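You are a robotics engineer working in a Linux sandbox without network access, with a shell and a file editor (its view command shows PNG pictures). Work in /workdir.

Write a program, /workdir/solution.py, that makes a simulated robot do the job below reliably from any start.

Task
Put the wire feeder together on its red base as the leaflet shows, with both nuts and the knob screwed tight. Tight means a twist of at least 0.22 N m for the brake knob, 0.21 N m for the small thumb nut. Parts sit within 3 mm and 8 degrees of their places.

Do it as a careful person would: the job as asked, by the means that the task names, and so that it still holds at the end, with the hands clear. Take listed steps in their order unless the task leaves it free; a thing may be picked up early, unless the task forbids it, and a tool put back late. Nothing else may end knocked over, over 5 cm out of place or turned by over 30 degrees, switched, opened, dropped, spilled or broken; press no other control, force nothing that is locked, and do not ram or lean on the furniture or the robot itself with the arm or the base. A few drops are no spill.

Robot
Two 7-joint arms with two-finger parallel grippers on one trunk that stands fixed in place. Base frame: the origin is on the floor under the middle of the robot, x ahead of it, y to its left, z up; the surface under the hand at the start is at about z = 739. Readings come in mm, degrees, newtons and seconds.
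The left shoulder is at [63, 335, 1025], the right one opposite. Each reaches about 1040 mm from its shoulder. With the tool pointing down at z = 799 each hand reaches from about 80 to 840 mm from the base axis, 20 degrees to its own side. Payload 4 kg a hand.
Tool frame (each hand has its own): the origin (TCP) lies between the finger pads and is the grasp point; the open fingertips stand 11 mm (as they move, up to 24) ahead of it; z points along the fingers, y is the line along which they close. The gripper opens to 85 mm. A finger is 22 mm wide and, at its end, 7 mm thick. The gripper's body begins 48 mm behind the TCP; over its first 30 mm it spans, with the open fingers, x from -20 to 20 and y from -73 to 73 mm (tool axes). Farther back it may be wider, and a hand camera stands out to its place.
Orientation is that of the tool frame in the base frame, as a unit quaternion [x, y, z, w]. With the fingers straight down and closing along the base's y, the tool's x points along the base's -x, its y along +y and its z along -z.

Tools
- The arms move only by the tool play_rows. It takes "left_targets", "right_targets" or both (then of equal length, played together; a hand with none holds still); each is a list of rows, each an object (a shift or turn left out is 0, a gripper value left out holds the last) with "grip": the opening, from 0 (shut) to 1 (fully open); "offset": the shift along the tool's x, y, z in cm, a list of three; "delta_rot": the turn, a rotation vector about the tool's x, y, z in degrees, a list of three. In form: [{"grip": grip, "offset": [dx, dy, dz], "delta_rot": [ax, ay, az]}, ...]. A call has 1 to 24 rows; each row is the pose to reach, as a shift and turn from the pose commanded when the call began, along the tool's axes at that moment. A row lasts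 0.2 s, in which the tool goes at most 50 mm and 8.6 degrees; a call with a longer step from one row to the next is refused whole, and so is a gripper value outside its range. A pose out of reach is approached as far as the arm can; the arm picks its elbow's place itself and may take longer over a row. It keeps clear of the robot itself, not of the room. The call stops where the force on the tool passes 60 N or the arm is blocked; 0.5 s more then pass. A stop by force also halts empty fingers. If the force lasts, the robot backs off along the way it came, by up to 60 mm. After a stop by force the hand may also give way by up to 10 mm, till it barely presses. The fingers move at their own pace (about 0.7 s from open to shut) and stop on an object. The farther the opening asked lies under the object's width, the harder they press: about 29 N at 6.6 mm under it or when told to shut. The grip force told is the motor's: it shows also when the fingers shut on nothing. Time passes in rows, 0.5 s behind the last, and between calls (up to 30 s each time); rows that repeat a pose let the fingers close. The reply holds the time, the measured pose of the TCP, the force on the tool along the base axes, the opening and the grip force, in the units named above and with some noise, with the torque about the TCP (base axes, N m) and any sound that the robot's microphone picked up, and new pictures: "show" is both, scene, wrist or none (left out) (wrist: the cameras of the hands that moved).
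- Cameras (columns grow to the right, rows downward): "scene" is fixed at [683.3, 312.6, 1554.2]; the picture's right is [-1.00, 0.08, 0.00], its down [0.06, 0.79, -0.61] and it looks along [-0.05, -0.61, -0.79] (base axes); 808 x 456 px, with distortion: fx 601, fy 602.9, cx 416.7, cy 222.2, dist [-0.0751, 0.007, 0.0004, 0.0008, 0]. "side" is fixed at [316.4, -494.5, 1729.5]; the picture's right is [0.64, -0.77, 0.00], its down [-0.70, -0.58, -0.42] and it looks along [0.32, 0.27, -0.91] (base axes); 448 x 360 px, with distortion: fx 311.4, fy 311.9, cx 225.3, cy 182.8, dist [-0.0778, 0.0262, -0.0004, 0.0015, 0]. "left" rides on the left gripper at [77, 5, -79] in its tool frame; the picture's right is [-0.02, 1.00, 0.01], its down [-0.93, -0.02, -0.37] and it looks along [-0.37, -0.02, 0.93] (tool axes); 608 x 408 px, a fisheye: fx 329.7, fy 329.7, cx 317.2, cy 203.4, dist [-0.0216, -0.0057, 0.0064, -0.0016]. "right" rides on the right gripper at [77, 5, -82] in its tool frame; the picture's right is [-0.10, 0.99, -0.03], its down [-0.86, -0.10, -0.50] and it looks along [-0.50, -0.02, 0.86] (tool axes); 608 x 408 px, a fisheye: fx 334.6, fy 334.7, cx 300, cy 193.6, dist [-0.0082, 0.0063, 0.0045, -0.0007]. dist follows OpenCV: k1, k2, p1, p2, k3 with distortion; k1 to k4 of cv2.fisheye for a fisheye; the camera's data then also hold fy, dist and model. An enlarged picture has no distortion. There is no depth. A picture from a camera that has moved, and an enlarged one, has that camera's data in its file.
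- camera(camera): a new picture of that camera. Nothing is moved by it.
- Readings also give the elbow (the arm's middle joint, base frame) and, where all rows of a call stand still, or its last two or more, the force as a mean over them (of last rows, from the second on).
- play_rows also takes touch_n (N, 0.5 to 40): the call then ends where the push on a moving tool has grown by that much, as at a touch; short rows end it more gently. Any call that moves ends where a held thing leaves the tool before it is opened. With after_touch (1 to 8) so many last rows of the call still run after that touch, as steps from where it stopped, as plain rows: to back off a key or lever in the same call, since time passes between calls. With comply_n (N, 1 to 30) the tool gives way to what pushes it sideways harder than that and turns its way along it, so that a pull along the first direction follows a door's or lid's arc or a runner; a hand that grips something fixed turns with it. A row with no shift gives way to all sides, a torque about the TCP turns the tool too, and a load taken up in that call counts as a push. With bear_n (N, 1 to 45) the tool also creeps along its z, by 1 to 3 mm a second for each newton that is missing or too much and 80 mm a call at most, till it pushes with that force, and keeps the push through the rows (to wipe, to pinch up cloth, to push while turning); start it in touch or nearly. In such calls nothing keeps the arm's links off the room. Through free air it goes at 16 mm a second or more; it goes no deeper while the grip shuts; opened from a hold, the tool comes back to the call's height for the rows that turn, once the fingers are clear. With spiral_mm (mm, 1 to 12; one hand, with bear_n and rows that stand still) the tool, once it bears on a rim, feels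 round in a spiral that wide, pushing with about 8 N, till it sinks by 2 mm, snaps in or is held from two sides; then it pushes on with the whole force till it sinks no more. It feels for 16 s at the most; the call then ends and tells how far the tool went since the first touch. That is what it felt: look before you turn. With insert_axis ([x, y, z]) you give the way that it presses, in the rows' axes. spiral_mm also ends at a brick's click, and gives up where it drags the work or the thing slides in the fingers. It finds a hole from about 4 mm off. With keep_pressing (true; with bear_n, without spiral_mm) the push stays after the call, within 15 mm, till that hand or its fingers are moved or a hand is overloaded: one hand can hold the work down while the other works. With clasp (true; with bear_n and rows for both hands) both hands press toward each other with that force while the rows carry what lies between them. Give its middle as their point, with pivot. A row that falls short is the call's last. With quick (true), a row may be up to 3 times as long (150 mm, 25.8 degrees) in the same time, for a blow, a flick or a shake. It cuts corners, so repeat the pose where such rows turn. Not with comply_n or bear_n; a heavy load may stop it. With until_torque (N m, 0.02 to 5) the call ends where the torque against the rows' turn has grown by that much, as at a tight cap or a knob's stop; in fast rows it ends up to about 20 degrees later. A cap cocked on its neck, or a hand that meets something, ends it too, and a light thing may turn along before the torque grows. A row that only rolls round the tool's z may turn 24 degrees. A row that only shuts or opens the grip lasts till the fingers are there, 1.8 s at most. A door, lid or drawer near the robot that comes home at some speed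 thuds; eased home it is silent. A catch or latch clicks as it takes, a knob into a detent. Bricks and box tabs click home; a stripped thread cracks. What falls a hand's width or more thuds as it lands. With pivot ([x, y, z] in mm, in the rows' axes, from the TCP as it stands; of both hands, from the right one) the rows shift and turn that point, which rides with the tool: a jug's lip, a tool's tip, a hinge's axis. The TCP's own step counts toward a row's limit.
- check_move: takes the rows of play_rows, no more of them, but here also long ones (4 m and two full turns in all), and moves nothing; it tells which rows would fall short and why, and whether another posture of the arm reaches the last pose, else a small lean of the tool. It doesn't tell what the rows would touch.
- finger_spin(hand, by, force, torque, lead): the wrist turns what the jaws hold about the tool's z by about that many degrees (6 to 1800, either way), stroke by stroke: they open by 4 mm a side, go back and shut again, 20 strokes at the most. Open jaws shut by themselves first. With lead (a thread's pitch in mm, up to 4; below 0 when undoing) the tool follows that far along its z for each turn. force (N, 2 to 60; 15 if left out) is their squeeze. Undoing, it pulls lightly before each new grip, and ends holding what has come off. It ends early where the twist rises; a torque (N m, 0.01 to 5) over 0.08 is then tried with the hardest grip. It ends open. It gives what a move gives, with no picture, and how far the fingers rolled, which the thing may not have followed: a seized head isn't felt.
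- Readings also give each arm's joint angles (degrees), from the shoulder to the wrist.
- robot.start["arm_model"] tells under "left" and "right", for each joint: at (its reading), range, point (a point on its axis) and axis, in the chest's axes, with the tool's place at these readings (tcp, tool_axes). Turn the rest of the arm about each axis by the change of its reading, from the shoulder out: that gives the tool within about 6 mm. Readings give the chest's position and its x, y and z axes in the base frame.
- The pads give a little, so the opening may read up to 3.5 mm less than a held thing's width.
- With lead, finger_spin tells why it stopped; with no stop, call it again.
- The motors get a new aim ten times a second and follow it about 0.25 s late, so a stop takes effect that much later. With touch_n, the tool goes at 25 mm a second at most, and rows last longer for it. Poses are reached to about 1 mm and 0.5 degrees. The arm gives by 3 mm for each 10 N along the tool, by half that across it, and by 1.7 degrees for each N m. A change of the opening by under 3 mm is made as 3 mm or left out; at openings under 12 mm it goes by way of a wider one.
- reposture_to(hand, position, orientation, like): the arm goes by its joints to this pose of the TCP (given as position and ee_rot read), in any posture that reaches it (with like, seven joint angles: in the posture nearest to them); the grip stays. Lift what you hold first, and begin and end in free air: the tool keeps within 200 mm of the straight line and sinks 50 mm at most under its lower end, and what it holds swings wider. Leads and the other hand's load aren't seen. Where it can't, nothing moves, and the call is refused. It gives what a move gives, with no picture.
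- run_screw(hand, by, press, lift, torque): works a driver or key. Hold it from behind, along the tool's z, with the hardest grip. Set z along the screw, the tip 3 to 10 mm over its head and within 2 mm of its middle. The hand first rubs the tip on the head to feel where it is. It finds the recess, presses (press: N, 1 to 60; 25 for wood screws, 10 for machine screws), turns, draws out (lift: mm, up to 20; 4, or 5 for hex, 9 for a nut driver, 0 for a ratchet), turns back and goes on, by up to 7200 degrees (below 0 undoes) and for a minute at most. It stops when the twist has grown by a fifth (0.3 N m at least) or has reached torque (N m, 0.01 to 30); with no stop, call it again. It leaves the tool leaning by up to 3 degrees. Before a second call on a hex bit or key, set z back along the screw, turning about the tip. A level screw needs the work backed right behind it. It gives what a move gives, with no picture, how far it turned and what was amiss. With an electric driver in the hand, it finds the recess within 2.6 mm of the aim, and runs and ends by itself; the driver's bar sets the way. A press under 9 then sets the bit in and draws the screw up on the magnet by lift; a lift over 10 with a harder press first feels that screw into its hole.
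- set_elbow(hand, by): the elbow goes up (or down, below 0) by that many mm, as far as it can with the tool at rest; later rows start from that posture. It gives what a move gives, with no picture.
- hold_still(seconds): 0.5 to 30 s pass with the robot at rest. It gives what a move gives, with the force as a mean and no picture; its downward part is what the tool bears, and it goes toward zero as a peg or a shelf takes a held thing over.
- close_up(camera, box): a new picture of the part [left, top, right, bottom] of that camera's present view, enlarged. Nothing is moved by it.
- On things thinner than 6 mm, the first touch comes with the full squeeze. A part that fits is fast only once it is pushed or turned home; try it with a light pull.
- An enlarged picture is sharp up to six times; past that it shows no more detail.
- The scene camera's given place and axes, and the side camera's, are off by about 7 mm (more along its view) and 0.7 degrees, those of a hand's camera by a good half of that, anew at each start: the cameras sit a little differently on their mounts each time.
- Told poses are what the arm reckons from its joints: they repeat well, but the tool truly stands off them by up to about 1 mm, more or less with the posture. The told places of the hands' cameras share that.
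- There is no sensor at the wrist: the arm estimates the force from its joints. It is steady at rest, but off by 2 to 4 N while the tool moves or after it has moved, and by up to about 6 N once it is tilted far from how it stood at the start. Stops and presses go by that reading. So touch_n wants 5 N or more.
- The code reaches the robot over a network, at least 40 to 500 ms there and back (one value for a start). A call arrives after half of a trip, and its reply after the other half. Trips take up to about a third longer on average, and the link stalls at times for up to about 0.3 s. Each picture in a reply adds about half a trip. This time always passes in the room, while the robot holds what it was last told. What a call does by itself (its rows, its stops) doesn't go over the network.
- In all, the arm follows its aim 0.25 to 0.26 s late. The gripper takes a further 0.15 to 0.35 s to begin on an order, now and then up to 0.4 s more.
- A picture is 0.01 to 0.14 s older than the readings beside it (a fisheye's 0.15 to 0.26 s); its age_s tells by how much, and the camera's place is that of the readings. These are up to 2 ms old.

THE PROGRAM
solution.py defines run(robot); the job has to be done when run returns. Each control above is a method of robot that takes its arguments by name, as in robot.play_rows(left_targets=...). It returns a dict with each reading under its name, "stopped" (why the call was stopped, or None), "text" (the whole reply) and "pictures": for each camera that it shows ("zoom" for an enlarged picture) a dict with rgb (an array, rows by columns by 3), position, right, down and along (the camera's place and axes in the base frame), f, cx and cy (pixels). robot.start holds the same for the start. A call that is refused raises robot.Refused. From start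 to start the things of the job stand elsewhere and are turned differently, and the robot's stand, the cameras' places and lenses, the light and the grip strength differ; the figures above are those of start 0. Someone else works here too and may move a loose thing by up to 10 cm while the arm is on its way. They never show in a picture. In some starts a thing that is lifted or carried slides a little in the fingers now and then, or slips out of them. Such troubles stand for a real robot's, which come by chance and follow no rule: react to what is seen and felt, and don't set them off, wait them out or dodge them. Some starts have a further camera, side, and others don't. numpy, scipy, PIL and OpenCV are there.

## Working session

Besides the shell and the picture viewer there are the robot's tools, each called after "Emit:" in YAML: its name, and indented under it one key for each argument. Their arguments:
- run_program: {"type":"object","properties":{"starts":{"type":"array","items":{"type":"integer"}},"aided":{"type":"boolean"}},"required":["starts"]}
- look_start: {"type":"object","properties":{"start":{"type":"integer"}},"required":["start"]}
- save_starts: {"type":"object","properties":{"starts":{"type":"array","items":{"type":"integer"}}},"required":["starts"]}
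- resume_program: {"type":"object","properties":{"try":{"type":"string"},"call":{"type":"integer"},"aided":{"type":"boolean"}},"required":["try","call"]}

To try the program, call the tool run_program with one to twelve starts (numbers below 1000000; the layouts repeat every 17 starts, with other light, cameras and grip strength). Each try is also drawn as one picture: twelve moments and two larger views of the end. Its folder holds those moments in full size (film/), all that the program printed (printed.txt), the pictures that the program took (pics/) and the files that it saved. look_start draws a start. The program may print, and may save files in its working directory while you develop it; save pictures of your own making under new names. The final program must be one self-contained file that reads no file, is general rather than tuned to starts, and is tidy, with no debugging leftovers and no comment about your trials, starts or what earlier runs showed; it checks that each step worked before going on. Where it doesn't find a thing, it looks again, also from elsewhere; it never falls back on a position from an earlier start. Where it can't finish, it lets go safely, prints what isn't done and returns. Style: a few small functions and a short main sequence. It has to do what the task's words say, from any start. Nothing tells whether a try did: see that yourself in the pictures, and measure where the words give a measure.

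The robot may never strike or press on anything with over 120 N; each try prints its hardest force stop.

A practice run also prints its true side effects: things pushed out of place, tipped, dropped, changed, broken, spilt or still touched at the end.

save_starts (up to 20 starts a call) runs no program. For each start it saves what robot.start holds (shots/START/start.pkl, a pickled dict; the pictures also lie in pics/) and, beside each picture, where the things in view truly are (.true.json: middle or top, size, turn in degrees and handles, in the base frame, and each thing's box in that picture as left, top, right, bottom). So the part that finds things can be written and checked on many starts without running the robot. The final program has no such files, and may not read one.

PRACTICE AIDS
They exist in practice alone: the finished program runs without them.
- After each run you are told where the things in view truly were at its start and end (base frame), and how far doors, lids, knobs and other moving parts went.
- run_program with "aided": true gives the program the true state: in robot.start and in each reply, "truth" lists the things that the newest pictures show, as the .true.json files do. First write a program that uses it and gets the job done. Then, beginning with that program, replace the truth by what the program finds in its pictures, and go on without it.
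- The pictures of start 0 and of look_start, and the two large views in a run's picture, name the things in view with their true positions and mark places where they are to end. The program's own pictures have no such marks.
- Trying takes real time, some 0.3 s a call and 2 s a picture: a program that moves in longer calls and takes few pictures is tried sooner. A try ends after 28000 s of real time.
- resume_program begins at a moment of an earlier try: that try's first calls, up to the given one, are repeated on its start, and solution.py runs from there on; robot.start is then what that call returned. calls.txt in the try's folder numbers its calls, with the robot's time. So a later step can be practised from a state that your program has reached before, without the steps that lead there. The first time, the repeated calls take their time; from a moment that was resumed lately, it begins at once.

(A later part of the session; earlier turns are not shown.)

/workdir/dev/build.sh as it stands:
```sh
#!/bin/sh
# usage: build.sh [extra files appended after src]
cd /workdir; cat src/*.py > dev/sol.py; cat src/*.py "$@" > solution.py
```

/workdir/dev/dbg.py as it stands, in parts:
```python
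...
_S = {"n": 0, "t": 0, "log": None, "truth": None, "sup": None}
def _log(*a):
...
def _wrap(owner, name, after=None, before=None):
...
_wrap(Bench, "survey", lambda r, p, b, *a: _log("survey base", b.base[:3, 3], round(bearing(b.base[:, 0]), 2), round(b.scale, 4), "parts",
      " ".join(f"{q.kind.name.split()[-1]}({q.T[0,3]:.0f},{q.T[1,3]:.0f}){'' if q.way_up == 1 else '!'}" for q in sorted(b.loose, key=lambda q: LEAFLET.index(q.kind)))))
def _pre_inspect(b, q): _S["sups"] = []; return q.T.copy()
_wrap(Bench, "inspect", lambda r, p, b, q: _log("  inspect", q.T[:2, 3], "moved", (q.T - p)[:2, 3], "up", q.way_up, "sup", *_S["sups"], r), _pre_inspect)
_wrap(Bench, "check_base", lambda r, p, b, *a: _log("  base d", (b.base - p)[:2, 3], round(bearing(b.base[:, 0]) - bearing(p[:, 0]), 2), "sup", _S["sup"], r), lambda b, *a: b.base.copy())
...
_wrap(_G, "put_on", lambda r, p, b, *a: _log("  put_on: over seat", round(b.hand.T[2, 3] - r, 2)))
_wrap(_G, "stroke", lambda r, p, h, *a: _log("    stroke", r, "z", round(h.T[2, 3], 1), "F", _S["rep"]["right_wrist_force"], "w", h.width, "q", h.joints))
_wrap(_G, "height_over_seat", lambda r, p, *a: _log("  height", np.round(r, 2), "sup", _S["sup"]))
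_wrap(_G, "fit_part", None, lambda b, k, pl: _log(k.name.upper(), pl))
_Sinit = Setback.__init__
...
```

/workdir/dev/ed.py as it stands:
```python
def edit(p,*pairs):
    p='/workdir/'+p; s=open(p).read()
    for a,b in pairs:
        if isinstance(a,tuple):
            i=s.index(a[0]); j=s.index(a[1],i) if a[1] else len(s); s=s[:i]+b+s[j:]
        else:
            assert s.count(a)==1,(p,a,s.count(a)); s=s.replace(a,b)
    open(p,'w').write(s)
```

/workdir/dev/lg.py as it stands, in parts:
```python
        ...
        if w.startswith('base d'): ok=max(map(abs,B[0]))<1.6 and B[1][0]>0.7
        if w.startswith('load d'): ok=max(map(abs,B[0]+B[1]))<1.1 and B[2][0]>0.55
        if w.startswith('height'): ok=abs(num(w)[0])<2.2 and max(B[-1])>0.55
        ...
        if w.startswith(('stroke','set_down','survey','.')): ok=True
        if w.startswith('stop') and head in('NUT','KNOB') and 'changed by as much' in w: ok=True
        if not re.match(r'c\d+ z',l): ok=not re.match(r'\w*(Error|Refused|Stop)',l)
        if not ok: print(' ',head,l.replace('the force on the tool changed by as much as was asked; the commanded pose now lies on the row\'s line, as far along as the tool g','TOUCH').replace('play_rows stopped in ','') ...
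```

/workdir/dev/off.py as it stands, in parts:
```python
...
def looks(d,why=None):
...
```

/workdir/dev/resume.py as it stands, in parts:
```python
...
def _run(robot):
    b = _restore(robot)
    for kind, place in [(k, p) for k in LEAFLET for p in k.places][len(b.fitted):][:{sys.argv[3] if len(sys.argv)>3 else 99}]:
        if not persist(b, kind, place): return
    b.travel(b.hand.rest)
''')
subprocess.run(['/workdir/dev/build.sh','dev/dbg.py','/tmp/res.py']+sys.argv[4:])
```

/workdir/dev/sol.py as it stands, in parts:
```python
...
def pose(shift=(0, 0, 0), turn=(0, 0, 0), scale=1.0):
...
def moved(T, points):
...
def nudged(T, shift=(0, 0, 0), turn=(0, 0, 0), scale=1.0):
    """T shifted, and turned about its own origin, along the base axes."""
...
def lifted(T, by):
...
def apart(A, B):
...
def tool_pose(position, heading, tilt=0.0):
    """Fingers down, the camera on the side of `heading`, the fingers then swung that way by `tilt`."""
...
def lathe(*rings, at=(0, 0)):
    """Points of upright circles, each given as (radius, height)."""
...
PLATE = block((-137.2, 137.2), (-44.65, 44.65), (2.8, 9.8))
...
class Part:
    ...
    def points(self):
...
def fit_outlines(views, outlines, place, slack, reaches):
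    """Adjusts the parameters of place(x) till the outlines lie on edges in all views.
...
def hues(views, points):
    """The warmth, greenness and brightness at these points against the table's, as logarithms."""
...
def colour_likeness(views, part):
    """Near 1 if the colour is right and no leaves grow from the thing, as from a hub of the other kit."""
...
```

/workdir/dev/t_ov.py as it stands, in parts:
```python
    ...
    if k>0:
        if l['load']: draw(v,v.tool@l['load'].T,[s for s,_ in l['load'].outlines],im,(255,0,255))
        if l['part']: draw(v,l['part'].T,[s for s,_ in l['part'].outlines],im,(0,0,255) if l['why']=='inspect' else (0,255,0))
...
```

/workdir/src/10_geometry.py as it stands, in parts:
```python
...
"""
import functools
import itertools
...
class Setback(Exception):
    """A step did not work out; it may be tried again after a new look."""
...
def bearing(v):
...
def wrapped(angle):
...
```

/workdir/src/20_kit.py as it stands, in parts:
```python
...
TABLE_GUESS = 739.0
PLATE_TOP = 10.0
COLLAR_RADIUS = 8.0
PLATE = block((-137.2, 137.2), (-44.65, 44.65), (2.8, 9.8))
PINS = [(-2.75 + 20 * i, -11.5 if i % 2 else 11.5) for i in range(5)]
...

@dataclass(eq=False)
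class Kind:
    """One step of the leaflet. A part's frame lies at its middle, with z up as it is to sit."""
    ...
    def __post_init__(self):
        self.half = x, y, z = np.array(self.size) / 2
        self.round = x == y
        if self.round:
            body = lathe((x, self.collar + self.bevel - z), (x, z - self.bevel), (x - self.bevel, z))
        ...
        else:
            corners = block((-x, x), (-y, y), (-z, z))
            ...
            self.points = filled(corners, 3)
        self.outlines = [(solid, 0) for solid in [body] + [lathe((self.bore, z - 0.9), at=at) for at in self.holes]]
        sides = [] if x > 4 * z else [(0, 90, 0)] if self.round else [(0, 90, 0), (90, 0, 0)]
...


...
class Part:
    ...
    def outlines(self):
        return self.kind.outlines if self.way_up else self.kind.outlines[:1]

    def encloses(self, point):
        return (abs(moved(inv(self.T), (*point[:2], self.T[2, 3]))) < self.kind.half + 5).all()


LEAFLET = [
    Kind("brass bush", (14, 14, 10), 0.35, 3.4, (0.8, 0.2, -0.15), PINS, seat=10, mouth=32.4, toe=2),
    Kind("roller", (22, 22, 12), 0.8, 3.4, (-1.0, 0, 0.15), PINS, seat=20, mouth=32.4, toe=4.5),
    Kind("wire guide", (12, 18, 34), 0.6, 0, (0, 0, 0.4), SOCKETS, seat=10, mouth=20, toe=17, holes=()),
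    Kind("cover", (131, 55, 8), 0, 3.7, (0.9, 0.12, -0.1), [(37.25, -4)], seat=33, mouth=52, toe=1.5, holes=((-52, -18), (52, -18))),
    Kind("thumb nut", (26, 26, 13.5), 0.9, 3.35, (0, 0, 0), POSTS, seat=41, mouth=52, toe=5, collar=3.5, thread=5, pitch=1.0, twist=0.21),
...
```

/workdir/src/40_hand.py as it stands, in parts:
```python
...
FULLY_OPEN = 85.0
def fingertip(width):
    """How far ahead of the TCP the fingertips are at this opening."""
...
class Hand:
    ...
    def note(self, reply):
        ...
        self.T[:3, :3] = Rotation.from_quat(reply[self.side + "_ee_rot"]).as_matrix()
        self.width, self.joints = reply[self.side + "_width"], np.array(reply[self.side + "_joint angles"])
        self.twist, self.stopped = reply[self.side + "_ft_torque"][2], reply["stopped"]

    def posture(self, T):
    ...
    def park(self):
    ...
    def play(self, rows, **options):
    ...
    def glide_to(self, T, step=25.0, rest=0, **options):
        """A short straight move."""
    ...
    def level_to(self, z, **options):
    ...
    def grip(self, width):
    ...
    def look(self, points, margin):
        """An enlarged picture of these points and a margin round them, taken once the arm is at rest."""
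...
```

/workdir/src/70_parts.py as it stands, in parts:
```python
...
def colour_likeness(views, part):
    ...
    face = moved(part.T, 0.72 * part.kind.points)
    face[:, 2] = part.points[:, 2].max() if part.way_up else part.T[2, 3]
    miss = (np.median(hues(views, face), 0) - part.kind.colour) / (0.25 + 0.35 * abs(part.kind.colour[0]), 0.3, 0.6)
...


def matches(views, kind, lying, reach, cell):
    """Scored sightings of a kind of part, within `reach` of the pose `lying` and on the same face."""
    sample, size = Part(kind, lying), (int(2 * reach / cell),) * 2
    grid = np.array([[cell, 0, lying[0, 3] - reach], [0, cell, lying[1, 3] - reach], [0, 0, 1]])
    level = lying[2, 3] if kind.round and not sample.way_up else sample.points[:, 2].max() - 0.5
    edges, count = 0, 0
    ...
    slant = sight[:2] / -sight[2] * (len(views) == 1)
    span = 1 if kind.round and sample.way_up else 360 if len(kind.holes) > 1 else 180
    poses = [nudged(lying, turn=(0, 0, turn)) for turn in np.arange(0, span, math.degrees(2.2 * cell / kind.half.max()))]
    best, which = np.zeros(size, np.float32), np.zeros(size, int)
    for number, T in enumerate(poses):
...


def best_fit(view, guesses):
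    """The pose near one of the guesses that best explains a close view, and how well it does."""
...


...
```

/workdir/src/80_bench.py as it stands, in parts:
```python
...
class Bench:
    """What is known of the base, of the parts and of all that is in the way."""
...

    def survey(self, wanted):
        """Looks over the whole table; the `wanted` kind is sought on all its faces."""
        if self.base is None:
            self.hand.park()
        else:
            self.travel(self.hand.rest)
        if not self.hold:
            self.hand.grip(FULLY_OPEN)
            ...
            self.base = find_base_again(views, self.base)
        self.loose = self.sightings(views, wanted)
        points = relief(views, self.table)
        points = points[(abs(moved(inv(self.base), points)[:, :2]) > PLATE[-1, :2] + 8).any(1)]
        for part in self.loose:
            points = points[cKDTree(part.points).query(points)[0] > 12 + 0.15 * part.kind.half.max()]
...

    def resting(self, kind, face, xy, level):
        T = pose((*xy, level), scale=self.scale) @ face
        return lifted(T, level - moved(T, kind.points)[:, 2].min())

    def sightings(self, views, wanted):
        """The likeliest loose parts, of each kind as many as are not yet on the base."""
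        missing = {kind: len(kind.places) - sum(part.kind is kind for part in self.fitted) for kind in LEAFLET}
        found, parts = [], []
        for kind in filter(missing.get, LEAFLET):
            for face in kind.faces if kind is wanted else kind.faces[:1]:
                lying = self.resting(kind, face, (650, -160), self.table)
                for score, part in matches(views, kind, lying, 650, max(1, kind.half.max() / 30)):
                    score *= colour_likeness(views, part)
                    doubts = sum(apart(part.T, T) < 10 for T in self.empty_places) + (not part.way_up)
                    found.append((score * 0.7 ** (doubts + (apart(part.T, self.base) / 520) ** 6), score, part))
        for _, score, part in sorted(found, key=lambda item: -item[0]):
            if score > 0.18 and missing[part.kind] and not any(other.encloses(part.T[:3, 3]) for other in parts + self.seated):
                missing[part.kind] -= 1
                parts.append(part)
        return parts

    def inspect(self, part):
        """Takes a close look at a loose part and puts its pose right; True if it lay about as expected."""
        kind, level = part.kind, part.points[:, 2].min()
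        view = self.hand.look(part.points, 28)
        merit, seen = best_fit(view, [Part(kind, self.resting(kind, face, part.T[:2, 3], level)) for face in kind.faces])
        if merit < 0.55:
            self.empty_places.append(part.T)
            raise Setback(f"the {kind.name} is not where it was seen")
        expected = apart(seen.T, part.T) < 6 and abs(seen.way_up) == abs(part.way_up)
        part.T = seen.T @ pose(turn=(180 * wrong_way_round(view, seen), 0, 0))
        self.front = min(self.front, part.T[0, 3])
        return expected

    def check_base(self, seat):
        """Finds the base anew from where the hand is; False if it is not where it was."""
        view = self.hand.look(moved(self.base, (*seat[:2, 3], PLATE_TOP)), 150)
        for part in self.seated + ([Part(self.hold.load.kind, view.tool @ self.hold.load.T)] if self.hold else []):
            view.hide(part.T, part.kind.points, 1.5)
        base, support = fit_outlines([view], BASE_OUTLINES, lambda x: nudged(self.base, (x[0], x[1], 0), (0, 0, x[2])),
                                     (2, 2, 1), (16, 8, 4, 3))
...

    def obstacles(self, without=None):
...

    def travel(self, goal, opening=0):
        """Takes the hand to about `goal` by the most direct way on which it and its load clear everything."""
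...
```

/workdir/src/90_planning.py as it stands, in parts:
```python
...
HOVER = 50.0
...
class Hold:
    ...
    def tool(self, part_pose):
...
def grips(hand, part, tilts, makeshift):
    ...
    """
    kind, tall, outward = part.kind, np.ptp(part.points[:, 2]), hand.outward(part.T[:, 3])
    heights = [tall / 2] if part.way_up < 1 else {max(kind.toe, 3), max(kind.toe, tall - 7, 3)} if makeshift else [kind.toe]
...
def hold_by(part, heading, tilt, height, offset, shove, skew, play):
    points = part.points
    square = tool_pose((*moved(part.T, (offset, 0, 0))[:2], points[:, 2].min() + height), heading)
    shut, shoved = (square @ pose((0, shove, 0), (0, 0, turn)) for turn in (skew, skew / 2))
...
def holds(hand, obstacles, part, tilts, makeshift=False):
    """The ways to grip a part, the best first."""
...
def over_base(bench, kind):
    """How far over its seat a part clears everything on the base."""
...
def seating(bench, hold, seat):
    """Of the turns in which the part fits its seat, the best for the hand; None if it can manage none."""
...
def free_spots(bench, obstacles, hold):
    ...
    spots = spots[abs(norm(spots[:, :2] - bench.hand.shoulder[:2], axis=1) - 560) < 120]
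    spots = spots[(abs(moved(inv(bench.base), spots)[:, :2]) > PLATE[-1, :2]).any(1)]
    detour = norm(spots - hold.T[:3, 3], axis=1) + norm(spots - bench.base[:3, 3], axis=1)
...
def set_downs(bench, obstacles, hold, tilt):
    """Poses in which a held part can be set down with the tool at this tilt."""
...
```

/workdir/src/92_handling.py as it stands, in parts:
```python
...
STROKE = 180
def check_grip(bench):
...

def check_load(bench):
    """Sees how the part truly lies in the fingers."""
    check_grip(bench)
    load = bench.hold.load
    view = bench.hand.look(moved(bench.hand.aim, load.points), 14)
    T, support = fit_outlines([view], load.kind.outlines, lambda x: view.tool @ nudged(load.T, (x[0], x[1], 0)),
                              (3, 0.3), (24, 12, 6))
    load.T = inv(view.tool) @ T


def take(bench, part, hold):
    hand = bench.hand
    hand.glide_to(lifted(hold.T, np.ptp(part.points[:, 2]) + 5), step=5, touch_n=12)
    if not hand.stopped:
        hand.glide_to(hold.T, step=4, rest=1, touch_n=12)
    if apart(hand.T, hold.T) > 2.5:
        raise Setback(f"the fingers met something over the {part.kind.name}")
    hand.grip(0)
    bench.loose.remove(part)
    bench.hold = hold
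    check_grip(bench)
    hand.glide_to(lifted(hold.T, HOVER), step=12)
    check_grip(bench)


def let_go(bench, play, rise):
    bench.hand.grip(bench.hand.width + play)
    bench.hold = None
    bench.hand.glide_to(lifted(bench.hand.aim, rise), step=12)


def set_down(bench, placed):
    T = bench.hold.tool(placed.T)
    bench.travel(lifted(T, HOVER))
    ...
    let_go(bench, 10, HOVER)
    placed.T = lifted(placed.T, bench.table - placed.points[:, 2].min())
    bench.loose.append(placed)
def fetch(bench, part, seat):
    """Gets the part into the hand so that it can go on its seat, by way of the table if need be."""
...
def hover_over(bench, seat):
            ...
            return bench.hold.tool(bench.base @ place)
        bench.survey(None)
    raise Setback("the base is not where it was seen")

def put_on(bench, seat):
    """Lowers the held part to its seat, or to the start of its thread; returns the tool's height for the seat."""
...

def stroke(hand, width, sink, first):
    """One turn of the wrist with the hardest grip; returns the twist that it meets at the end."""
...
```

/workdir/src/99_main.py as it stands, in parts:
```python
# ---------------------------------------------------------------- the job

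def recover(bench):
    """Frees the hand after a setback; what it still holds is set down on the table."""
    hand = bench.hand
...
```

```bash
cd /workdir
cat > dev/t_seat.py <<'EOF'
import sys; sys.path.insert(0,'/workdir/dev')
from off import *
import collections
R=collections.defaultdict(list)
for d in sum((sorted(glob.glob('/workdir/runs/'+a)) for a in sys.argv[1:]),[]):
    for l in list(looks(d,'height_over_seat'))+list(looks(d,'check_seat')):
        v=l['view']; p=l['part']; row=[]
        for q in (p,Part(p.kind,lifted(p.T,-5)),Part(p.kind,lifted(p.T,p.kind.size[2]+6))):
            T,s=fit_outlines([v],q.outlines,lambda x:lifted(q.T,x[0]),(3,),(24,12,6)); row+=[T[2,3]-q.T[2,3],s.max()]
        R[p.kind.name].append(row+[colour_likeness([v],p)])
for k,v in R.items(): print(f'{k:14s}',len(v),np.min(v,0),np.median(v,0),np.max(v,0))
EOF
python dev/t_seat.py '020*'
```

```text
brass bush     40 [-1.53  0.63 -0.1   0.31 -4.19  0.18  0.24] [-0.3   0.81  4.46  0.81  1.64  0.3   0.87] [1.27 0.89 5.9  0.89 2.76 0.65 0.99]
roller         40 [-0.82  0.78  4.18  0.79 -6.73  0.29  0.17] [ 0.25  0.99  5.24  0.99 -3.66  0.46  0.95] [ 1.38  1.    6.38  1.   -1.51  0.62  1.  ]
wire guide     16 [-1.05  0.31 -5.46  0.3  -7.99  0.09  0.99] [ 0.3   0.83  4.25  0.75 -4.94  0.37  1.  ] [1.42 0.97 5.53 0.98 1.87 0.43 1.  ]
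cover          8 [  0.44   0.89   5.42   0.88 -13.39   0.74   0.55] [  1.26   0.94   6.26   0.94 -12.14   0.94   0.91] [ 1.96  0.99  6.93  0.99 -3.24  0.99  1.  ]
thumb nut      16 [-0.19  0.7   4.81  0.73 -7.23  0.16  0.82] [ 0.86  0.96  5.83  0.96 -5.43  0.32  0.98] [1.9  0.99 6.89 0.99 0.41 0.38 1.  ]
cork ring      8 [-0.76  0.84  4.24  0.84 -6.28  0.42  0.95] [ 0.67  0.89  5.67  0.89 -4.91  0.48  0.99] [ 1.1   0.94  6.1   0.94 -3.38  0.51  1.  ]
spool          8 [-0.18  0.73  4.82  0.73 -8.26  0.37  0.81] [ 0.57  0.94  5.57  0.94 -4.38  0.42  1.  ] [ 1.55  0.99  6.55  0.99 -1.98  0.52  1.  ]
pressure ring  8 [ 0.12  0.6   4.91  0.65 -4.96  0.33  0.97] [ 0.62  0.9   5.45  0.93 -4.64  0.43  1.  ] [ 2.96  0.99  5.83  0.99 -2.43  0.53  1.  ]
brake knob     8 [-1.47  0.69  3.52  0.69 -7.81  0.08  0.61] [ 0.22  0.98  5.22  0.98 -3.76  0.23  1.  ] [ 0.96  1.    5.96  1.   -0.88  0.36  1.  ]
```

```bash
cd /workdir && python - <<'EOF'
import sys; sys.path.insert(0,'/workdir/dev')
from off import *
np.set_printoptions(precision=2)
for d,i in (('020_start13',72),('020_start23',95),('020_start25',70),('020_start21',96),('020_start24',88)):
  for l in looks('/workdir/runs/'+d,'inspect'):
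    p=l['part']; v=l['view']
    if p.kind.name!='wire guide': continue
    T,s=fit_outlines([v],p.outlines,lambda x:nudged(p.T,(x[0],x[1],0),(0,0,x[2])),(2,2,3),(16,10,6,4))
    ring=p.kind.points[abs(p.kind.points[:,2])<1.]
    ring=ring[np.argsort(norm(moved(T,ring)-v.T[:3,3],axis=1))[:5]]
    print(d,s,np.array([np.median(hues([v],moved(T,ring+(0,0,z)))[:,1]) for z in np.r_[np.arange(9,17,.5),-13,-14,-12]]))
EOF
```

```text
020_start13 [1.] [0.04 0.04 0.07 0.23 0.4  0.42 0.42 0.43 0.39 0.17 0.06 0.05 0.05 0.05 0.05 0.05 0.05 0.04 0.04]
020_start13 [0.73] [0.05 0.05 0.05 0.05 0.05 0.05 0.05 0.05 0.04 0.04 0.05 0.05 0.04 0.05 0.04 0.05 0.05 0.05 0.05]
020_start13 [1.] [0.05 0.05 0.08 0.23 0.39 0.41 0.42 0.43 0.39 0.17 0.06 0.05 0.04 0.05 0.05 0.05 0.05 0.05 0.05]
020_start13 [0.99] [0.05 0.05 0.08 0.23 0.4  0.42 0.43 0.43 0.41 0.16 0.06 0.05 0.05 0.05 0.05 0.05 0.05 0.05 0.05]
020_start23 [0.98] [0.05 0.06 0.1  0.25 0.43 0.47 0.45 0.46 0.37 0.14 0.06 0.05 0.05 0.05 0.05 0.05 0.06 0.04 0.06]
020_start23 [0.94] [0.05 0.05 0.07 0.23 0.48 0.53 0.51 0.56 0.53 0.2  0.07 0.05 0.04 0.05 0.05 0.04 0.06 0.05 0.06]
020_start23 [1.] [0.06 0.1  0.15 0.22 0.28 0.32 0.32 0.28 0.21 0.15 0.09 0.07 0.06 0.05 0.04 0.04 0.04 0.03 0.04]
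020_start23 [0.56] [0.04 0.04 0.04 0.04 0.04 0.05 0.05 0.04 0.04 0.05 0.04 0.04 0.04 0.04 0.04 0.05 0.05 0.05 0.05]
020_start25 [0.95] [0.04 0.04 0.08 0.22 0.42 0.48 0.5  0.47 0.4  0.16 0.06 0.04 0.04 0.04 0.04 0.04 0.03 0.03 0.04]
020_start25 [1.] [0.04 0.05 0.08 0.2  0.35 0.39 0.4  0.39 0.3  0.12 0.05 0.04 0.04 0.04 0.04 0.03 0.04 0.04 0.04]
020_start21 [0.99] [0.03 0.03 0.06 0.16 0.32 0.37 0.37 0.38 0.33 0.14 0.05 0.03 0.03 0.03 0.03 0.03 0.03 0.03 0.02]
020_start21 [0.99] [0.03 0.05 0.07 0.11 0.16 0.2  0.23 0.23 0.2  0.14 0.08 0.05 0.03 0.03 0.03 0.03 0.02 0.03 0.02]
020_start21 [0.96] [0.04 0.04 0.06 0.17 0.34 0.38 0.38 0.38 0.33 0.14 0.05 0.04 0.04 0.04 0.04 0.04 0.04 0.04 0.04]
020_start24 [1.] [0.01 0.01 0.04 0.23 0.38 0.39 0.39 0.4  0.37 0.12 0.01 0.01 0.   0.   0.   0.   0.01 0.01 0.01]
020_start24 [1.] [0.05 0.07 0.09 0.11 0.14 0.15 0.15 0.14 0.11 0.08 0.06 0.04 0.03 0.02 0.01 0.01 0.   0.   0.01]
020_start24 [0.98] [0.01 0.01 0.03 0.18 0.38 0.39 0.39 0.4  0.4  0.14 0.02 0.   0.   0.01 0.   0.   0.01 0.01 0.01]
```

```bash
cd /workdir && cat > /tmp/e.py <<'EOF'
import sys; sys.path.insert(0,'/workdir/dev')
from ed import edit
edit('src/20_kit.py',('COLLAR_RADIUS = 8.0\n','BASE_TOP = 72.0\nCOLLAR_RADIUS = 8.0\nGREEN_BAND = 12.0\n'),
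(('        self.outlines = [(solid, 0)','@dataclass(eq=False)\nclass Part'),'''        holes, holes_below = ([lathe((self.bore, level), at=at) for at in self.holes] for level in (z - 0.9, 0.9 - z))
        collar = [lathe((COLLAR_RADIUS, 0.4 - z))] if self.collar else []
        self.solids_in_view = {1: [body] + holes, 0: [body], -1: [body] + holes_below + collar}
        sides = [] if x > 4 * z else [(0, 90, 0)] if self.round else [(0, 90, 0), (90, 0, 0)]
        self.faces = [pose(turn=turn) for turn in [(0, 0, 0)] + sides + [(180, 0, 0)] * len(collar)]


'''),
('''        return self.kind.outlines if self.way_up else self.kind.outlines[:1]

    def encloses(self, point):
        return (abs(moved(inv(self.T), (*point[:2], self.T[2, 3]))) < self.kind.half + 5).all()
''','''        return [(solid, 0) for solid in self.kind.solids_in_view[self.way_up]]

    @property
    def period(self):
        """The turn about the upright after which it looks the same."""
        if self.way_up:
            return 0 if self.kind.round else 360 if self.kind.holes else 180
        return 360 if self.kind.collar else 180

    def encloses(self, point):
        return (abs(moved(inv(self.T), point)) < self.kind.half + (5, 5, 2)).all()
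'''))
edit('src/70_parts.py',("""    span = 1 if kind.round and sample.way_up else 360 if len(kind.holes) > 1 else 180
    poses = [nudged(lying, turn=(0, 0, turn)) for turn in np.arange(0, span, math.degrees(2.2 * cell / kind.half.max()))]
""","""    turns = np.arange(0, sample.period or 1, math.degrees(2.2 * cell / kind.half.max()))
    poses = [nudged(lying, turn=(0, 0, turn)) for turn in turns]
"""),
(('def best_fit',None),'''def best_fit(view, guesses, may_lean):
    """The pose near one of the guesses that best explains a close view, and how well it does."""
    found = []
    for guess in guesses:
        size = guess.kind.half.max()
        near = [part for _, part in matches([view], guess.kind, guess.T, 1.5 * size + 25, max(0.4, size / 50))
                if apart(part.T, guess.T) < 14]
        for part, turn in itertools.product([guess] + near[:3], range(0, guess.period or 1, 180)):
            T, support = fit_outlines([view], part.outlines, lambda x: nudged(part.T, (*x[:2], 0), (*x[2:4] * may_lean, 0))
                                      @ inv(part.T) @ nudged(part.T, turn=(0, 0, turn + x[4])), (2, 2, 9, 9, 3), (16, 10, 6, 4))
            found.append((support.mean() + 0.1 * (part.way_up == 1), Part(part.kind, T)))
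    return max(found, key=lambda item: item[0])


def band_up(view, guide):
    """The pose of a wire guide with its z toward the end that has the green band."""
    girth = guide.kind.points[abs(guide.kind.points[:, 2]) < 1]
    facing = girth[np.argsort(norm(moved(guide.T, girth) - view.T[:3, 3], axis=1))[:5]]
    heights = np.outer((1, -1), GREEN_BAND + np.arange(-3, 4)).ravel()
    greenest = max(heights, key=lambda z: np.median(hues([view], moved(guide.T, facing + (0, 0, z)))[:, 1]))
    return guide.T @ pose(turn=(180 * (greenest < 0), 0, 0))


'''))
EOF
echo
```

```text
(no output)
```

```bash
cd /workdir && cat > /tmp/e.py <<'EOF'
import sys; sys.path.insert(0,'/workdir/dev')
from ed import edit
edit('src/20_kit.py',('COLLAR_RADIUS = 8.0\n','COLLAR_RADIUS = 8.0\nGREEN_BAND = 12.0\n'),
(('        self.outlines = [(solid, 0)','@dataclass(eq=False)\nclass Part'),'''        holes, holes_below = ([lathe((self.bore, level), at=at) for at in self.holes] for level in (z - 0.9, 0.9 - z))
        collar = [lathe((COLLAR_RADIUS, 0.4 - z))] if self.collar else []
        self.solids_in_view = {1: [body] + holes, 0: [body], -1: [body] + holes_below + collar}
        sides = [] if x > 4 * z else [(0, 90, 0)] if self.round else [(0, 90, 0), (90, 0, 0)]
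        self.faces = [pose(turn=turn) for turn in [(0, 0, 0)] + sides + [(180, 0, 0)] * len(collar)]


'''),
(('''    @property
    def outlines''','\n\nLEAFLET'),'''    @property
    def bottom(self):
        return self.points[:, 2].min()

    @property
    def top(self):
        return self.points[:, 2].max()

    @property
    def outlines(self):
        return [(solid, 0) for solid in self.kind.solids_in_view[self.way_up]]

    @property
    def period(self):
        """The turn about the upright after which it looks the same; 0 if it does so after any."""
        if self.way_up:
            return 0 if self.kind.round else 360 if self.kind.holes else 180
        return 360 if self.kind.collar else 180

    def overlaps(self, other):
        beside = (abs(moved(inv(self.T), (*other.T[:2, 3], self.T[2, 3]))) > self.kind.half + 5).any()
        return not beside and max(self.bottom, other.bottom) < min(self.top, other.top) - 3
'''))
edit('src/70_parts.py',("""    span = 1 if kind.round and sample.way_up else 360 if len(kind.holes) > 1 else 180
    poses = [nudged(lying, turn=(0, 0, turn)) for turn in np.arange(0, span, math.degrees(2.2 * cell / kind.half.max()))]
""","""    turns = np.arange(0, sample.period or 1, math.degrees(2.2 * cell / kind.half.max()))
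    poses = [nudged(lying, turn=(0, 0, turn)) for turn in turns]
"""),
('''def matches(views, kind, lying, reach, cell):
    """Scored sightings of a kind of part, within `reach` of the pose `lying` and on the same face."""
    sample, size = Part(kind, lying), (int(2 * reach / cell),) * 2
''','''def matches(views, sample, reach, cell):
    """Scored sightings of the sample's shape within `reach` of it, on the same face and level; the best first."""
    kind, lying, size = sample.kind, sample.T, (int(2 * reach / cell),) * 2
'''),
('sample.points[:, 2].max() - 0.5','sample.top - 0.5'),('part.points[:, 2].max() if part.way_up','part.top if part.way_up'),
(('def best_fit',None),'''def refined(view, part, may_lean):
    """How well a close view bears out about this pose, and the part with its place and turn put right."""
    T, support = fit_outlines([view], part.outlines, lambda x: nudged(part.T, (*x[:2], 0), x[2:] * (may_lean, may_lean, 1)),
                              (2, 2, 9, 9, 3), (16, 10, 6, 4))
    level = nudged(part.T, (T - part.T)[:3, 3], (0, 0, bearing((T @ inv(part.T))[:, 0])))
    return support.mean() + 0.1 * (part.way_up == 1), Part(part.kind, level)


def best_fit(view, guesses, may_lean):
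    """The merit and the pose, near one of the guesses, that best explain a close view."""
    found = []
    for guess in guesses:
        size = guess.kind.half.max()
        near = [part for _, part in matches([view], guess, 1.5 * size + 25, max(0.4, size / 50)) if apart(part.T, guess.T) < 14]
        for part, turn in itertools.product([guess] + near[:3], range(0, guess.period or 1, 180)):
            found.append(refined(view, Part(part.kind, nudged(part.T, turn=(0, 0, turn))), may_lean))
    return max(found, key=lambda item: item[0])


def band_up(view, guide):
    """The pose of a wire guide with its z toward the end that has the green band."""
    girth = guide.kind.points[abs(guide.kind.points[:, 2]) < 1]
    facing = girth[np.argsort(norm(moved(guide.T, girth) - view.T[:3, 3], axis=1))[:5]]
    heights = np.outer((1, -1), GREEN_BAND + np.arange(-3, 4)).ravel()
    greenest = max(heights, key=lambda z: np.median(hues([view], moved(guide.T, facing + (0, 0, z)))[:, 1]))
    return guide.T @ pose(turn=(180 * (greenest < 0), 0, 0))


'''))
edit('src/80_bench.py',
('''    def survey(self, wanted):
        """Looks over the whole table; the `wanted` kind is sought on all its faces."""''','''    def survey(self, wanted, mishaps=()):
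        """Looks over the whole table, and notes the base, the loose parts and all else that stands there."""'''),
('self.sightings(views, wanted)','self.sightings(views, wanted, mishaps)'),
(('    def resting','    def check_base'),'''    def resting(self, kind, face, xy, level):
        part = Part(kind, pose((*xy, level), scale=self.scale) @ face)
        return Part(kind, lifted(part.T, level - part.bottom))

    def candidates(self, views, kind, wanted, mishaps):
        """Scored shapes of a kind. The wanted one is sought on all faces, and near mishaps also on top of things."""
        cell = max(1, kind.half.max() / 30)
        for face in kind.faces if kind is wanted else kind.faces[:1]:
            yield from matches(views, self.resting(kind, face, (650, -160), self.table), 650, cell)
            for spot, height in itertools.product(mishaps if kind is wanted else (), range(4, 70, 3)):
                yield from matches(views, self.resting(kind, face, spot, self.table + height * self.scale), 180, cell)[:5]

    def sightings(self, views, wanted, mishaps):
        """The likeliest loose parts, of each kind as many as are not yet on the base."""
        missing = {kind: len(kind.places) - sum(part.kind is kind for part in self.fitted) for kind in LEAFLET}
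        found, parts = [], []
        for kind in filter(missing.get, LEAFLET):
            for score, part in self.candidates(views, kind, wanted, mishaps):
                score *= colour_likeness(views, part)
                doubts = [apart(part.T, T) < 10 for T in self.empty_places] + [
                    part.way_up < 1, part.bottom > self.table + 2, (apart(part.T, self.base) / 520) ** 6]
                if score > 0.18:
                    found.append((score * 0.7 ** sum(doubts), part))
        for _, part in sorted(found, key=lambda item: -item[0]):
            if missing[part.kind] and not any(other.overlaps(part) for other in parts + self.seated):
                missing[part.kind] -= 1
                parts.append(part)
        return parts

    def inspect(self, part):
        """Takes a close look at a loose part and puts its pose right; True if it lay about as expected."""
        kind, view = part.kind, self.hand.look(part.points, 28)
        guesses = [part] + [self.resting(kind, face, part.T[:2, 3], part.bottom) for face in kind.faces]
        merit, seen = best_fit(view, guesses, may_lean=part.bottom > self.table + 2)
        if merit < 0.6:
            self.empty_places.append(part.T)
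            raise Setback(f"the {kind.name} is not where it was seen")
        expected = apart(seen.T, part.T) < 6 and abs(seen.way_up) == abs(part.way_up)
        part.T = seen.T if kind.holes else band_up(view, seen)
        self.front = min(self.front, part.T[0, 3])
        return expected

'''))
edit('src/90_planning.py',('np.ptp(part.points[:, 2]), hand.outward','part.top - part.bottom, hand.outward'),('points[:, 2].min() + height), heading)','part.bottom + height), heading)'))
edit('src/92_handling.py',
(('def check_load','def let_go'),'''def check_load(bench):
    """Sees how far the part has slid in the fingers, and that it is still held straight."""
    hand, load = bench.hand, bench.hold.load
    view = hand.look(moved(hand.aim, load.points), 14)
    check_grip(bench)
    T, support = fit_outlines([view], Part(load.kind, view.tool @ load.T).outlines,
                              lambda x: view.tool @ nudged(load.T, (0, *x)), (0.3, 3), (32, 16, 8, 5))
    if support.mean() > 0.6:
        load.T = inv(view.tool) @ T
    if support.mean() <= 0.6 or load.top < fingertip(hand.width) - 1.5:
        raise Setback(f"the {load.kind.name} lies badly in the fingers")


def take(bench, part, hold):
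    hand = bench.hand
    hand.glide_to(lifted(hold.T, part.top - part.bottom + 5), step=5, touch_n=12)
    if not hand.stopped:
        hand.glide_to(hold.T, step=4, rest=1, touch_n=12)
    if apart(hand.T, hold.T) > 2.5:
        raise Setback(f"the fingers met something over the {part.kind.name}")
    hand.grip(0)
    bench.loose.remove(part)
    bench.hold = hold
    check_grip(bench)
    hand.glide_to(lifted(hold.T, HOVER if part.bottom < bench.table + 2 else 1.5 * HOVER), step=5, touch_n=12)
    check_grip(bench)
    if hand.stopped:
        hand.glide_to(hold.T, step=4, touch_n=12)
        let_go(bench, 7, HOVER)
        raise Setback(f"the {part.kind.name} is caught on something")


'''),
('bench.table - placed.points[:, 2].min()','bench.table - placed.bottom'),
(('def stroke',None),'''def rolling(angle, rows, sink=0.0):
    return [{"offset": [0, 0, round(sink * k / rows / 10, 2)], "delta_rot": [0, 0, round(angle * k / rows, 1)]}
            for k in range(1, rows + 1)]


def regrip(bench, heading, z):
    """Opens the fingers, rolls back to the heading at height z, and shuts them with the hardest grip."""
    hand = bench.hand
    back = rolling(wrapped(bearing(hand.aim[:, 0]) - heading + 90) - 90, 10, hand.aim[2, 3] - z)
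    hand.play([{"grip": (bench.hold.width + 8) / FULLY_OPEN}] + back + [{**back[-1], "grip": 0}])
    check_grip(bench)


def screw_down(bench, home):
    """Runs a nut or knob down its thread and tightens it; True once it has met the asked twist again and again."""
    hand, kind, firm = bench.hand, bench.hold.load.kind, 0
    heading, lead = bearing(hand.aim[:, 0]), kind.pitch * STROKE / 360
    for z in np.arange(hand.T[2, 3] - lead, home - 2 * lead, -lead).clip(min=home):
        hand.play(rolling(STROKE, 9, hand.aim[2, 3] - z))
        regrip(bench, heading, z)
    for _ in range(24):
        hand.play(rolling(STROKE - 20, 20), until_torque=kind.twist)
        firm += hand.stopped is not None
        regrip(bench, heading, home)
        hand.play(rolling(20, 20))
        if firm == 6:
            return True
        regrip(bench, heading, home)
    return False


def sits(bench, kind, seat):
    """Whether a part that was let go is seen down on its seat."""
    bench.check_base(seat)
    part = Part(kind, bench.base @ seat)
    view = bench.hand.look(part.points, 18)
    T, support = fit_outlines([view], part.outlines, lambda x: lifted(part.T, x[0]), (3,), (24, 12, 6))
    return support.max() + colour_likeness([view], part) > 0.8 and T[2, 3] < part.T[2, 3] + 4.5


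def fit_part(bench, kind, place):
    """Puts one part on the base; False if it was screwed on but can't be shown to be home and tight."""
    parts = [part for part in bench.loose if part.kind is kind]
    if not parts:
        raise Setback(f"no {kind.name} is in sight")
    seat = pose((*place, kind.seat + kind.half[2]))
    fetch(bench, min(parts, key=lambda part: norm(part.T[:3, 3] - bench.hand.shoulder) - 100 * part.bottom), seat)
    home = put_on(bench, seat)
    tight = not kind.pitch or screw_down(bench, home)
    let_go(bench, 7, over_base(bench, kind))
    seated = sits(bench, kind, seat)
    if not seated and not kind.pitch:
        raise Setback(f"the {kind.name} is not seen on its seat")
    bench.fitted.append(Part(kind, seat))
    return tight and seated


'''),
('        bench.survey(None)\n','        bench.survey(None)\n'))
edit('src/99_main.py',(('def recover',None),'''def free_hand(bench):
    """Draws the hand up after a setback; what it still holds is set down on the table."""
    hand = bench.hand
    if not bench.holding:
        bench.hold = None
    hand.level_to(max(hand.aim[2, 3], TABLE_GUESS + 120), step=5, touch_n=15)
    if bench.hold:
        placed = next(set_downs(bench, bench.obstacles(), bench.hold, bench.hold.tilt), None)
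        if placed is None:
            raise Setback("there is no room to set it down")
        set_down(bench, placed)


def persist(bench, kind, place):
    """One step of the leaflet, begun anew with a fresh look after each setback."""
    mishaps = set()
    for _ in range(ATTEMPTS):
        try:
            if mishaps or bench.base is None:
                free_hand(bench)
                bench.survey(kind, mishaps)
            return fit_part(bench, kind, place)
        except Setback as setback:
            print(f"Setback: {setback}.")
            mishaps.add(tuple(bench.hand.T[:2, 3].round(-2)))
    raise Setback(f"the {kind.name} could not be fitted")


def withdraw(bench):
    hand = bench.hand
    with contextlib.suppress(Setback):
        free_hand(bench)
    if bench.holding:
        hand.level_to(TABLE_GUESS, step=5, touch_n=8)
        let_go(bench, 10, 2 * HOVER)
    with contextlib.suppress(Setback):
        bench.travel(hand.rest)


def run(robot):
    bench = Bench(Hand(robot, "right"))
    not_done = [(kind, place) for kind in LEAFLET for place in kind.places]
    try:
        Hand(robot, "left").park()
        for step in list(not_done):
            if persist(bench, *step):
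                not_done.remove(step)
    except Setback as setback:
        print(f"Giving up: {setback}.")
    withdraw(bench)
    print("Not done: " + ", ".join(kind.name for kind, _ in not_done) if not_done else "The feeder is put together and tight.")
'''),('# ---------------------------------------------------------------- the job\n','# ---------------------------------------------------------------- the job\n\nATTEMPTS = 8\n'))
edit('src/80_bench.py',('''        if self.base is None:
            self.hand.park()
        else:
            self.travel(self.hand.rest)
        if not''','''        self.retire()
        if not'''),('    def travel(self','''    def retire(self):
        if self.base is None:
            self.hand.park()
        else:
            self.travel(self.hand.rest)

    def travel(self'''))
edit('src/99_main.py',('bench.travel(hand.rest)','bench.retire()'))
edit('dev/dbg.py',(('_wrap(_G, "stroke"','_wrap(_G, "fit_part", None, lambda b, k, pl: _log(k'),'''_wrap(_G, "regrip", None, lambda b, *a: _log("    stroke", _S["rep"]["right_ft_torque"][2], "z", round(b.hand.T[2, 3], 1), "F", _S["rep"]["right_wrist_force"], "w", b.hand.width, _S["rep"]["right_gripper_force"], "q", b.hand.joints))
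_wrap(_G, "screw_down", lambda r, p, *a: _log("  screwed", r, "calls", _S["n"] - p, "grip", _S["rep"]["right_gripper_force"]), lambda *a: _S["n"])
_wrap(_G, "fit_outlines", lambda r, p, *a, **k: _S.__setitem__("fitT", r[0]))
_wrap(_G, "sits", lambda r, p, b, k, seat: _log("  height", np.round(_S["fitT"][2, 3] - (b.base @ seat)[2, 3], 2), "sup", _S["sup"], r))
'''),('"sup", *_S["sups"], r), _pre_inspect)','"sup", *sorted(_S["sups"], key=lambda s: -s.mean())[:1], r), _pre_inspect)'),
("{'' if q.way_up == 1 else '!'}","{'' if q.way_up == 1 else '!'}{'' if q.bottom < b.table + 2 else f'^{q.bottom - b.table:.0f}'}"))
edit('dev/lg.py',("'changed by as much' in w","('changed by as much' in w or 'torque grew' in w or 'sank' in w)"),("B[0]+B[1]))<1.1","B[0]+B[1]))<1.5"),(".replace(' (right hand)','')[:190]",".replace(' (right hand)','').replace('; the commanded pose is now the measured one','').replace('it sank and bears again, or is held from two sides','SANK')[:150]"))
edit('dev/resume.py',("        if not persist(b, kind, place): return\n    b.travel(b.hand.rest)","        print(persist(b, kind, place))\n    withdraw(b)"))
edit('dev/t_ov.py',("[s for s,_ in l['load'].outlines]","l['load'].kind.solids_in_view[1]"))
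edit('src/10_geometry.py',('import functools','import contextlib\nimport functools'))
edit('src/40_hand.py',('''        self.width, self.joints = reply[self.side + "_width"], np.array(reply[self.side + "_joint angles"])
        self.twist, self.stopped = reply[self.side + "_ft_torque"][2], reply["stopped"]
''','''        self.width, self.joints = reply[self.side + "_width"], np.array(reply[self.side + "_joint angles"])
        self.stopped = reply["stopped"]
'''))
EOF
python /tmp/e.py && dev/build.sh dev/dbg.py && cat > dev/t_sight.py <<'EOF'
# re-run the sightings of each later survey; prints ranked candidates of the wanted kind.  t_sight.py RUN*...
import sys; sys.path.insert(0,'/workdir/dev')
from off import *
cv2.setNumThreads(1)
for d in sum((sorted(glob.glob('/workdir/runs/'+a)) for a in sys.argv[1:]),[]):
    L=list(looks(d,'scan_table')); G=[list(g) for _,g in itertools.groupby(enumerate(L),lambda e:e[1]['i']-e[0])]
    for g in G:
        g=[l for _,l in g]; l=g[-1]
        if l['base'] is None: continue
        b=Bench(l['hand']); b.base=l['base']; b.table,b.scale=b.base[2,3],norm(b.base[:3,0]); b.fitted=l['fitted']; V=[x['view'] for x in g]
        k=[k for k in LEAFLET for p in k.places][len(b.fitted)]; n=len(k.places)-sum(p.kind is k for p in b.fitted); t=time.process_time()
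        C=sorted([(s*colour_likeness(V,p),s,p) for s,p in b.candidates(V,k,k,[b.base[:2,3]])],key=lambda x:-x[0]*0.7**((x[2].way_up<1)+int(x[2].bottom>b.table+2))); out=[]
        for c,s,p in C:
            if len(out)<n+3 and not any(o.overlaps(p) for o in [x[2] for x in out]+b.seated): out.append((c,s,p))
        print(d[-11:],g[0]['i'],k.name,n,f'{time.process_time()-t:.0f}s',' '.join(f"{c:.2f}{'' if i<n and p.way_up==1 and p.bottom<b.table+2 else f'/{s:.2f}({p.T[0,3]:.0f},{p.T[1,3]:.0f},{p.bottom-b.table:.0f},u{p.way_up})'}" for i,(c,s,p) in enumerate(out)),flush=True)
EOF
export OMP_NUM_THREADS=1 OPENBLAS_NUM_THREADS=1; python dev/t_sight.py '020_start2*' & python dev/t_sight.py '020_start1*' '020_start3'; wait
```

```text
020_start21 26 brass bush 4 5s 0.33 0.32 0.31 0.25 0.22/0.29(744,-615,0,u1) 0.20/0.21(894,483,0,u1) 0.19/0.25(761,-61,0,u1)
020_start10 83 cover 1 8s 0.34 0.02/0.19(552,-138,0,u1) 0.02/0.15(552,-175,0,u1) 0.02/0.16(551,-136,72,u1)
020_start10 115 cork ring 1 2s 0.46 0.22/0.22(568,-335,8,u1) 0.16/0.16(567,-326,17,u1) 0.12/0.15(705,-182,24,u1)
/020_start3 48 roller 5 8s 0.52 0.50 0.48 0.47 0.43 0.00/0.16(741,390,0,u1) 0.00/0.23(977,215,0,u0) 0.00/0.16(786,405,0,u1)
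020_start21 115 thumb nut 1 16s 0.62 0.37/0.41(845,-152,0,u0) 0.36/0.41(850,-120,0,u0) 0.36/0.42(932,371,0,u0)
/020_start3 73 roller 3 8s 0.49 0.48 0.47 0.25/0.26(626,-196,11,u1) 0.25/0.28(586,-52,34,u1) 0.17/0.17(575,-25,0,u1)
020_start22 20 brass bush 5 5s 0.42 0.41 0.41 0.41 0.36 0.29/0.30(714,-290,0,u0) 0.27/0.28(730,-169,0,u0) 0.23/0.24(870,71,0,u0)
020_start23 54 roller 4 8s 0.50 0.49 0.45 0.45 0.18/0.19(473,-79,0,u1) 0.23/0.26(470,-71,34,u1) 0.04/0.16(470,-71,47,u1)
020_start24 61 roller 2 8s 0.53 0.50 0.14/0.17(699,-92,0,u1) 0.11/0.15(685,-53,0,u1) 0.15/0.17(683,-83,32,u1)
020_start24 105 thumb nut 2 17s 0.58 0.46 0.35/0.35(838,126,0,u0) 0.34/0.34(844,-157,0,u0) 0.33/0.33(845,-185,0,u0)
```

```bash
cd /workdir && cat > /tmp/e.py <<'EOF'
import sys; sys.path.insert(0,'/workdir/dev')
from ed import edit
edit('src/80_bench.py',('''        points = points[(abs(moved(inv(self.base), points)[:, :2]) > PLATE[-1, :2] + 8).any(1)]
''','''        points = points[self.off_plate(points, 8)]
'''),('    def survey(self','''    def off_plate(self, points, margin=0):
        return (abs(moved(inv(self.base), points)[..., :2]) > PLATE[-1, :2] + margin).any(-1)

    def survey(self'''),
('''                if score > 0.18:
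''','''                if score > 0.18 and (part.bottom > self.table + 2 or self.off_plate(part.T[:3, 3])):
'''))
edit('src/90_planning.py',('spots[(abs(moved(inv(bench.base), spots)[:, :2]) > PLATE[-1, :2]).any(1)]','spots[bench.off_plate(spots)]'))
EOF
python /tmp/e.py; cat > dev/mess.py <<'EOF'

# ---- development only: lays parts on other faces / lets them fall on the base, to practise the recovery
_fit = fit_part; _messed = set(); _rng = None
def _turn(bench, part, want):
    for _ in range(2):
        ob = bench.obstacles(without=part); move = None
        for hold in holds(bench.hand, ob, part, (55, 48, -35, -42)):
            tilt = hold.tilt - math.copysign(90, hold.tilt)
            if round((tool_pose((0, 0, 0), 0, tilt) @ hold.load.T)[2, 2]) == want:
                placed = next(set_downs(bench, ob, hold, tilt), None)
                if placed: move = hold, placed; break
        if not move: return None
        bench.travel(lifted(hold.T, HOVER), hold.opening)
        if _ == 0: bench.inspect(part)
    take(bench, part, hold); set_down(bench, placed); return placed
def fit_part(bench, kind, place):
    global _rng
    _rng = _rng or np.random.default_rng(int(bench.base[0, 3] * 1000))
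    parts = [p for p in bench.loose if p.kind is kind]
    if (kind, place) not in _messed and parts:
        _messed.add((kind, place)); part = min(parts, key=lambda p: norm(p.T[:3, 3] - bench.hand.shoulder))
        if _rng.random() < _P / len(kind.places) ** 0.7:
            how = _rng.choice([h for h in _HOW if h == "base" or (h == "side" and len(kind.faces) > 1) or (h == "over" and (kind.collar or not kind.holes))] or [None])
            if how: _log("MESS", how)
            if how == "base":
                seat = pose((*place, kind.seat + kind.half[2])); fetch(bench, part, seat)
                xy = _rng.uniform((-130, -52), (130, 52)); _log("MESS at", xy)
                T = lifted(bench.hold.tool(bench.base @ seating(bench, bench.hold, seat)), over_base(bench, kind))
                bench.travel(nudged(T, bench.base[:3, :2] @ (xy - place))); bench.hand.grip(85); bench.hold = None; raise Setback("mess")
            elif how:
                part = _turn(bench, part, 0)
                if part and how == "over": _turn(bench, part, -1)
                raise Setback("mess")
    return _fit(bench, kind, place)
EOF
echo '_P=0.9; _HOW=["side","side","over"]' > /tmp/cfg.py; dev/build.sh dev/dbg.py dev/mess.py /tmp/cfg.py
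```

```text
(no output)
```

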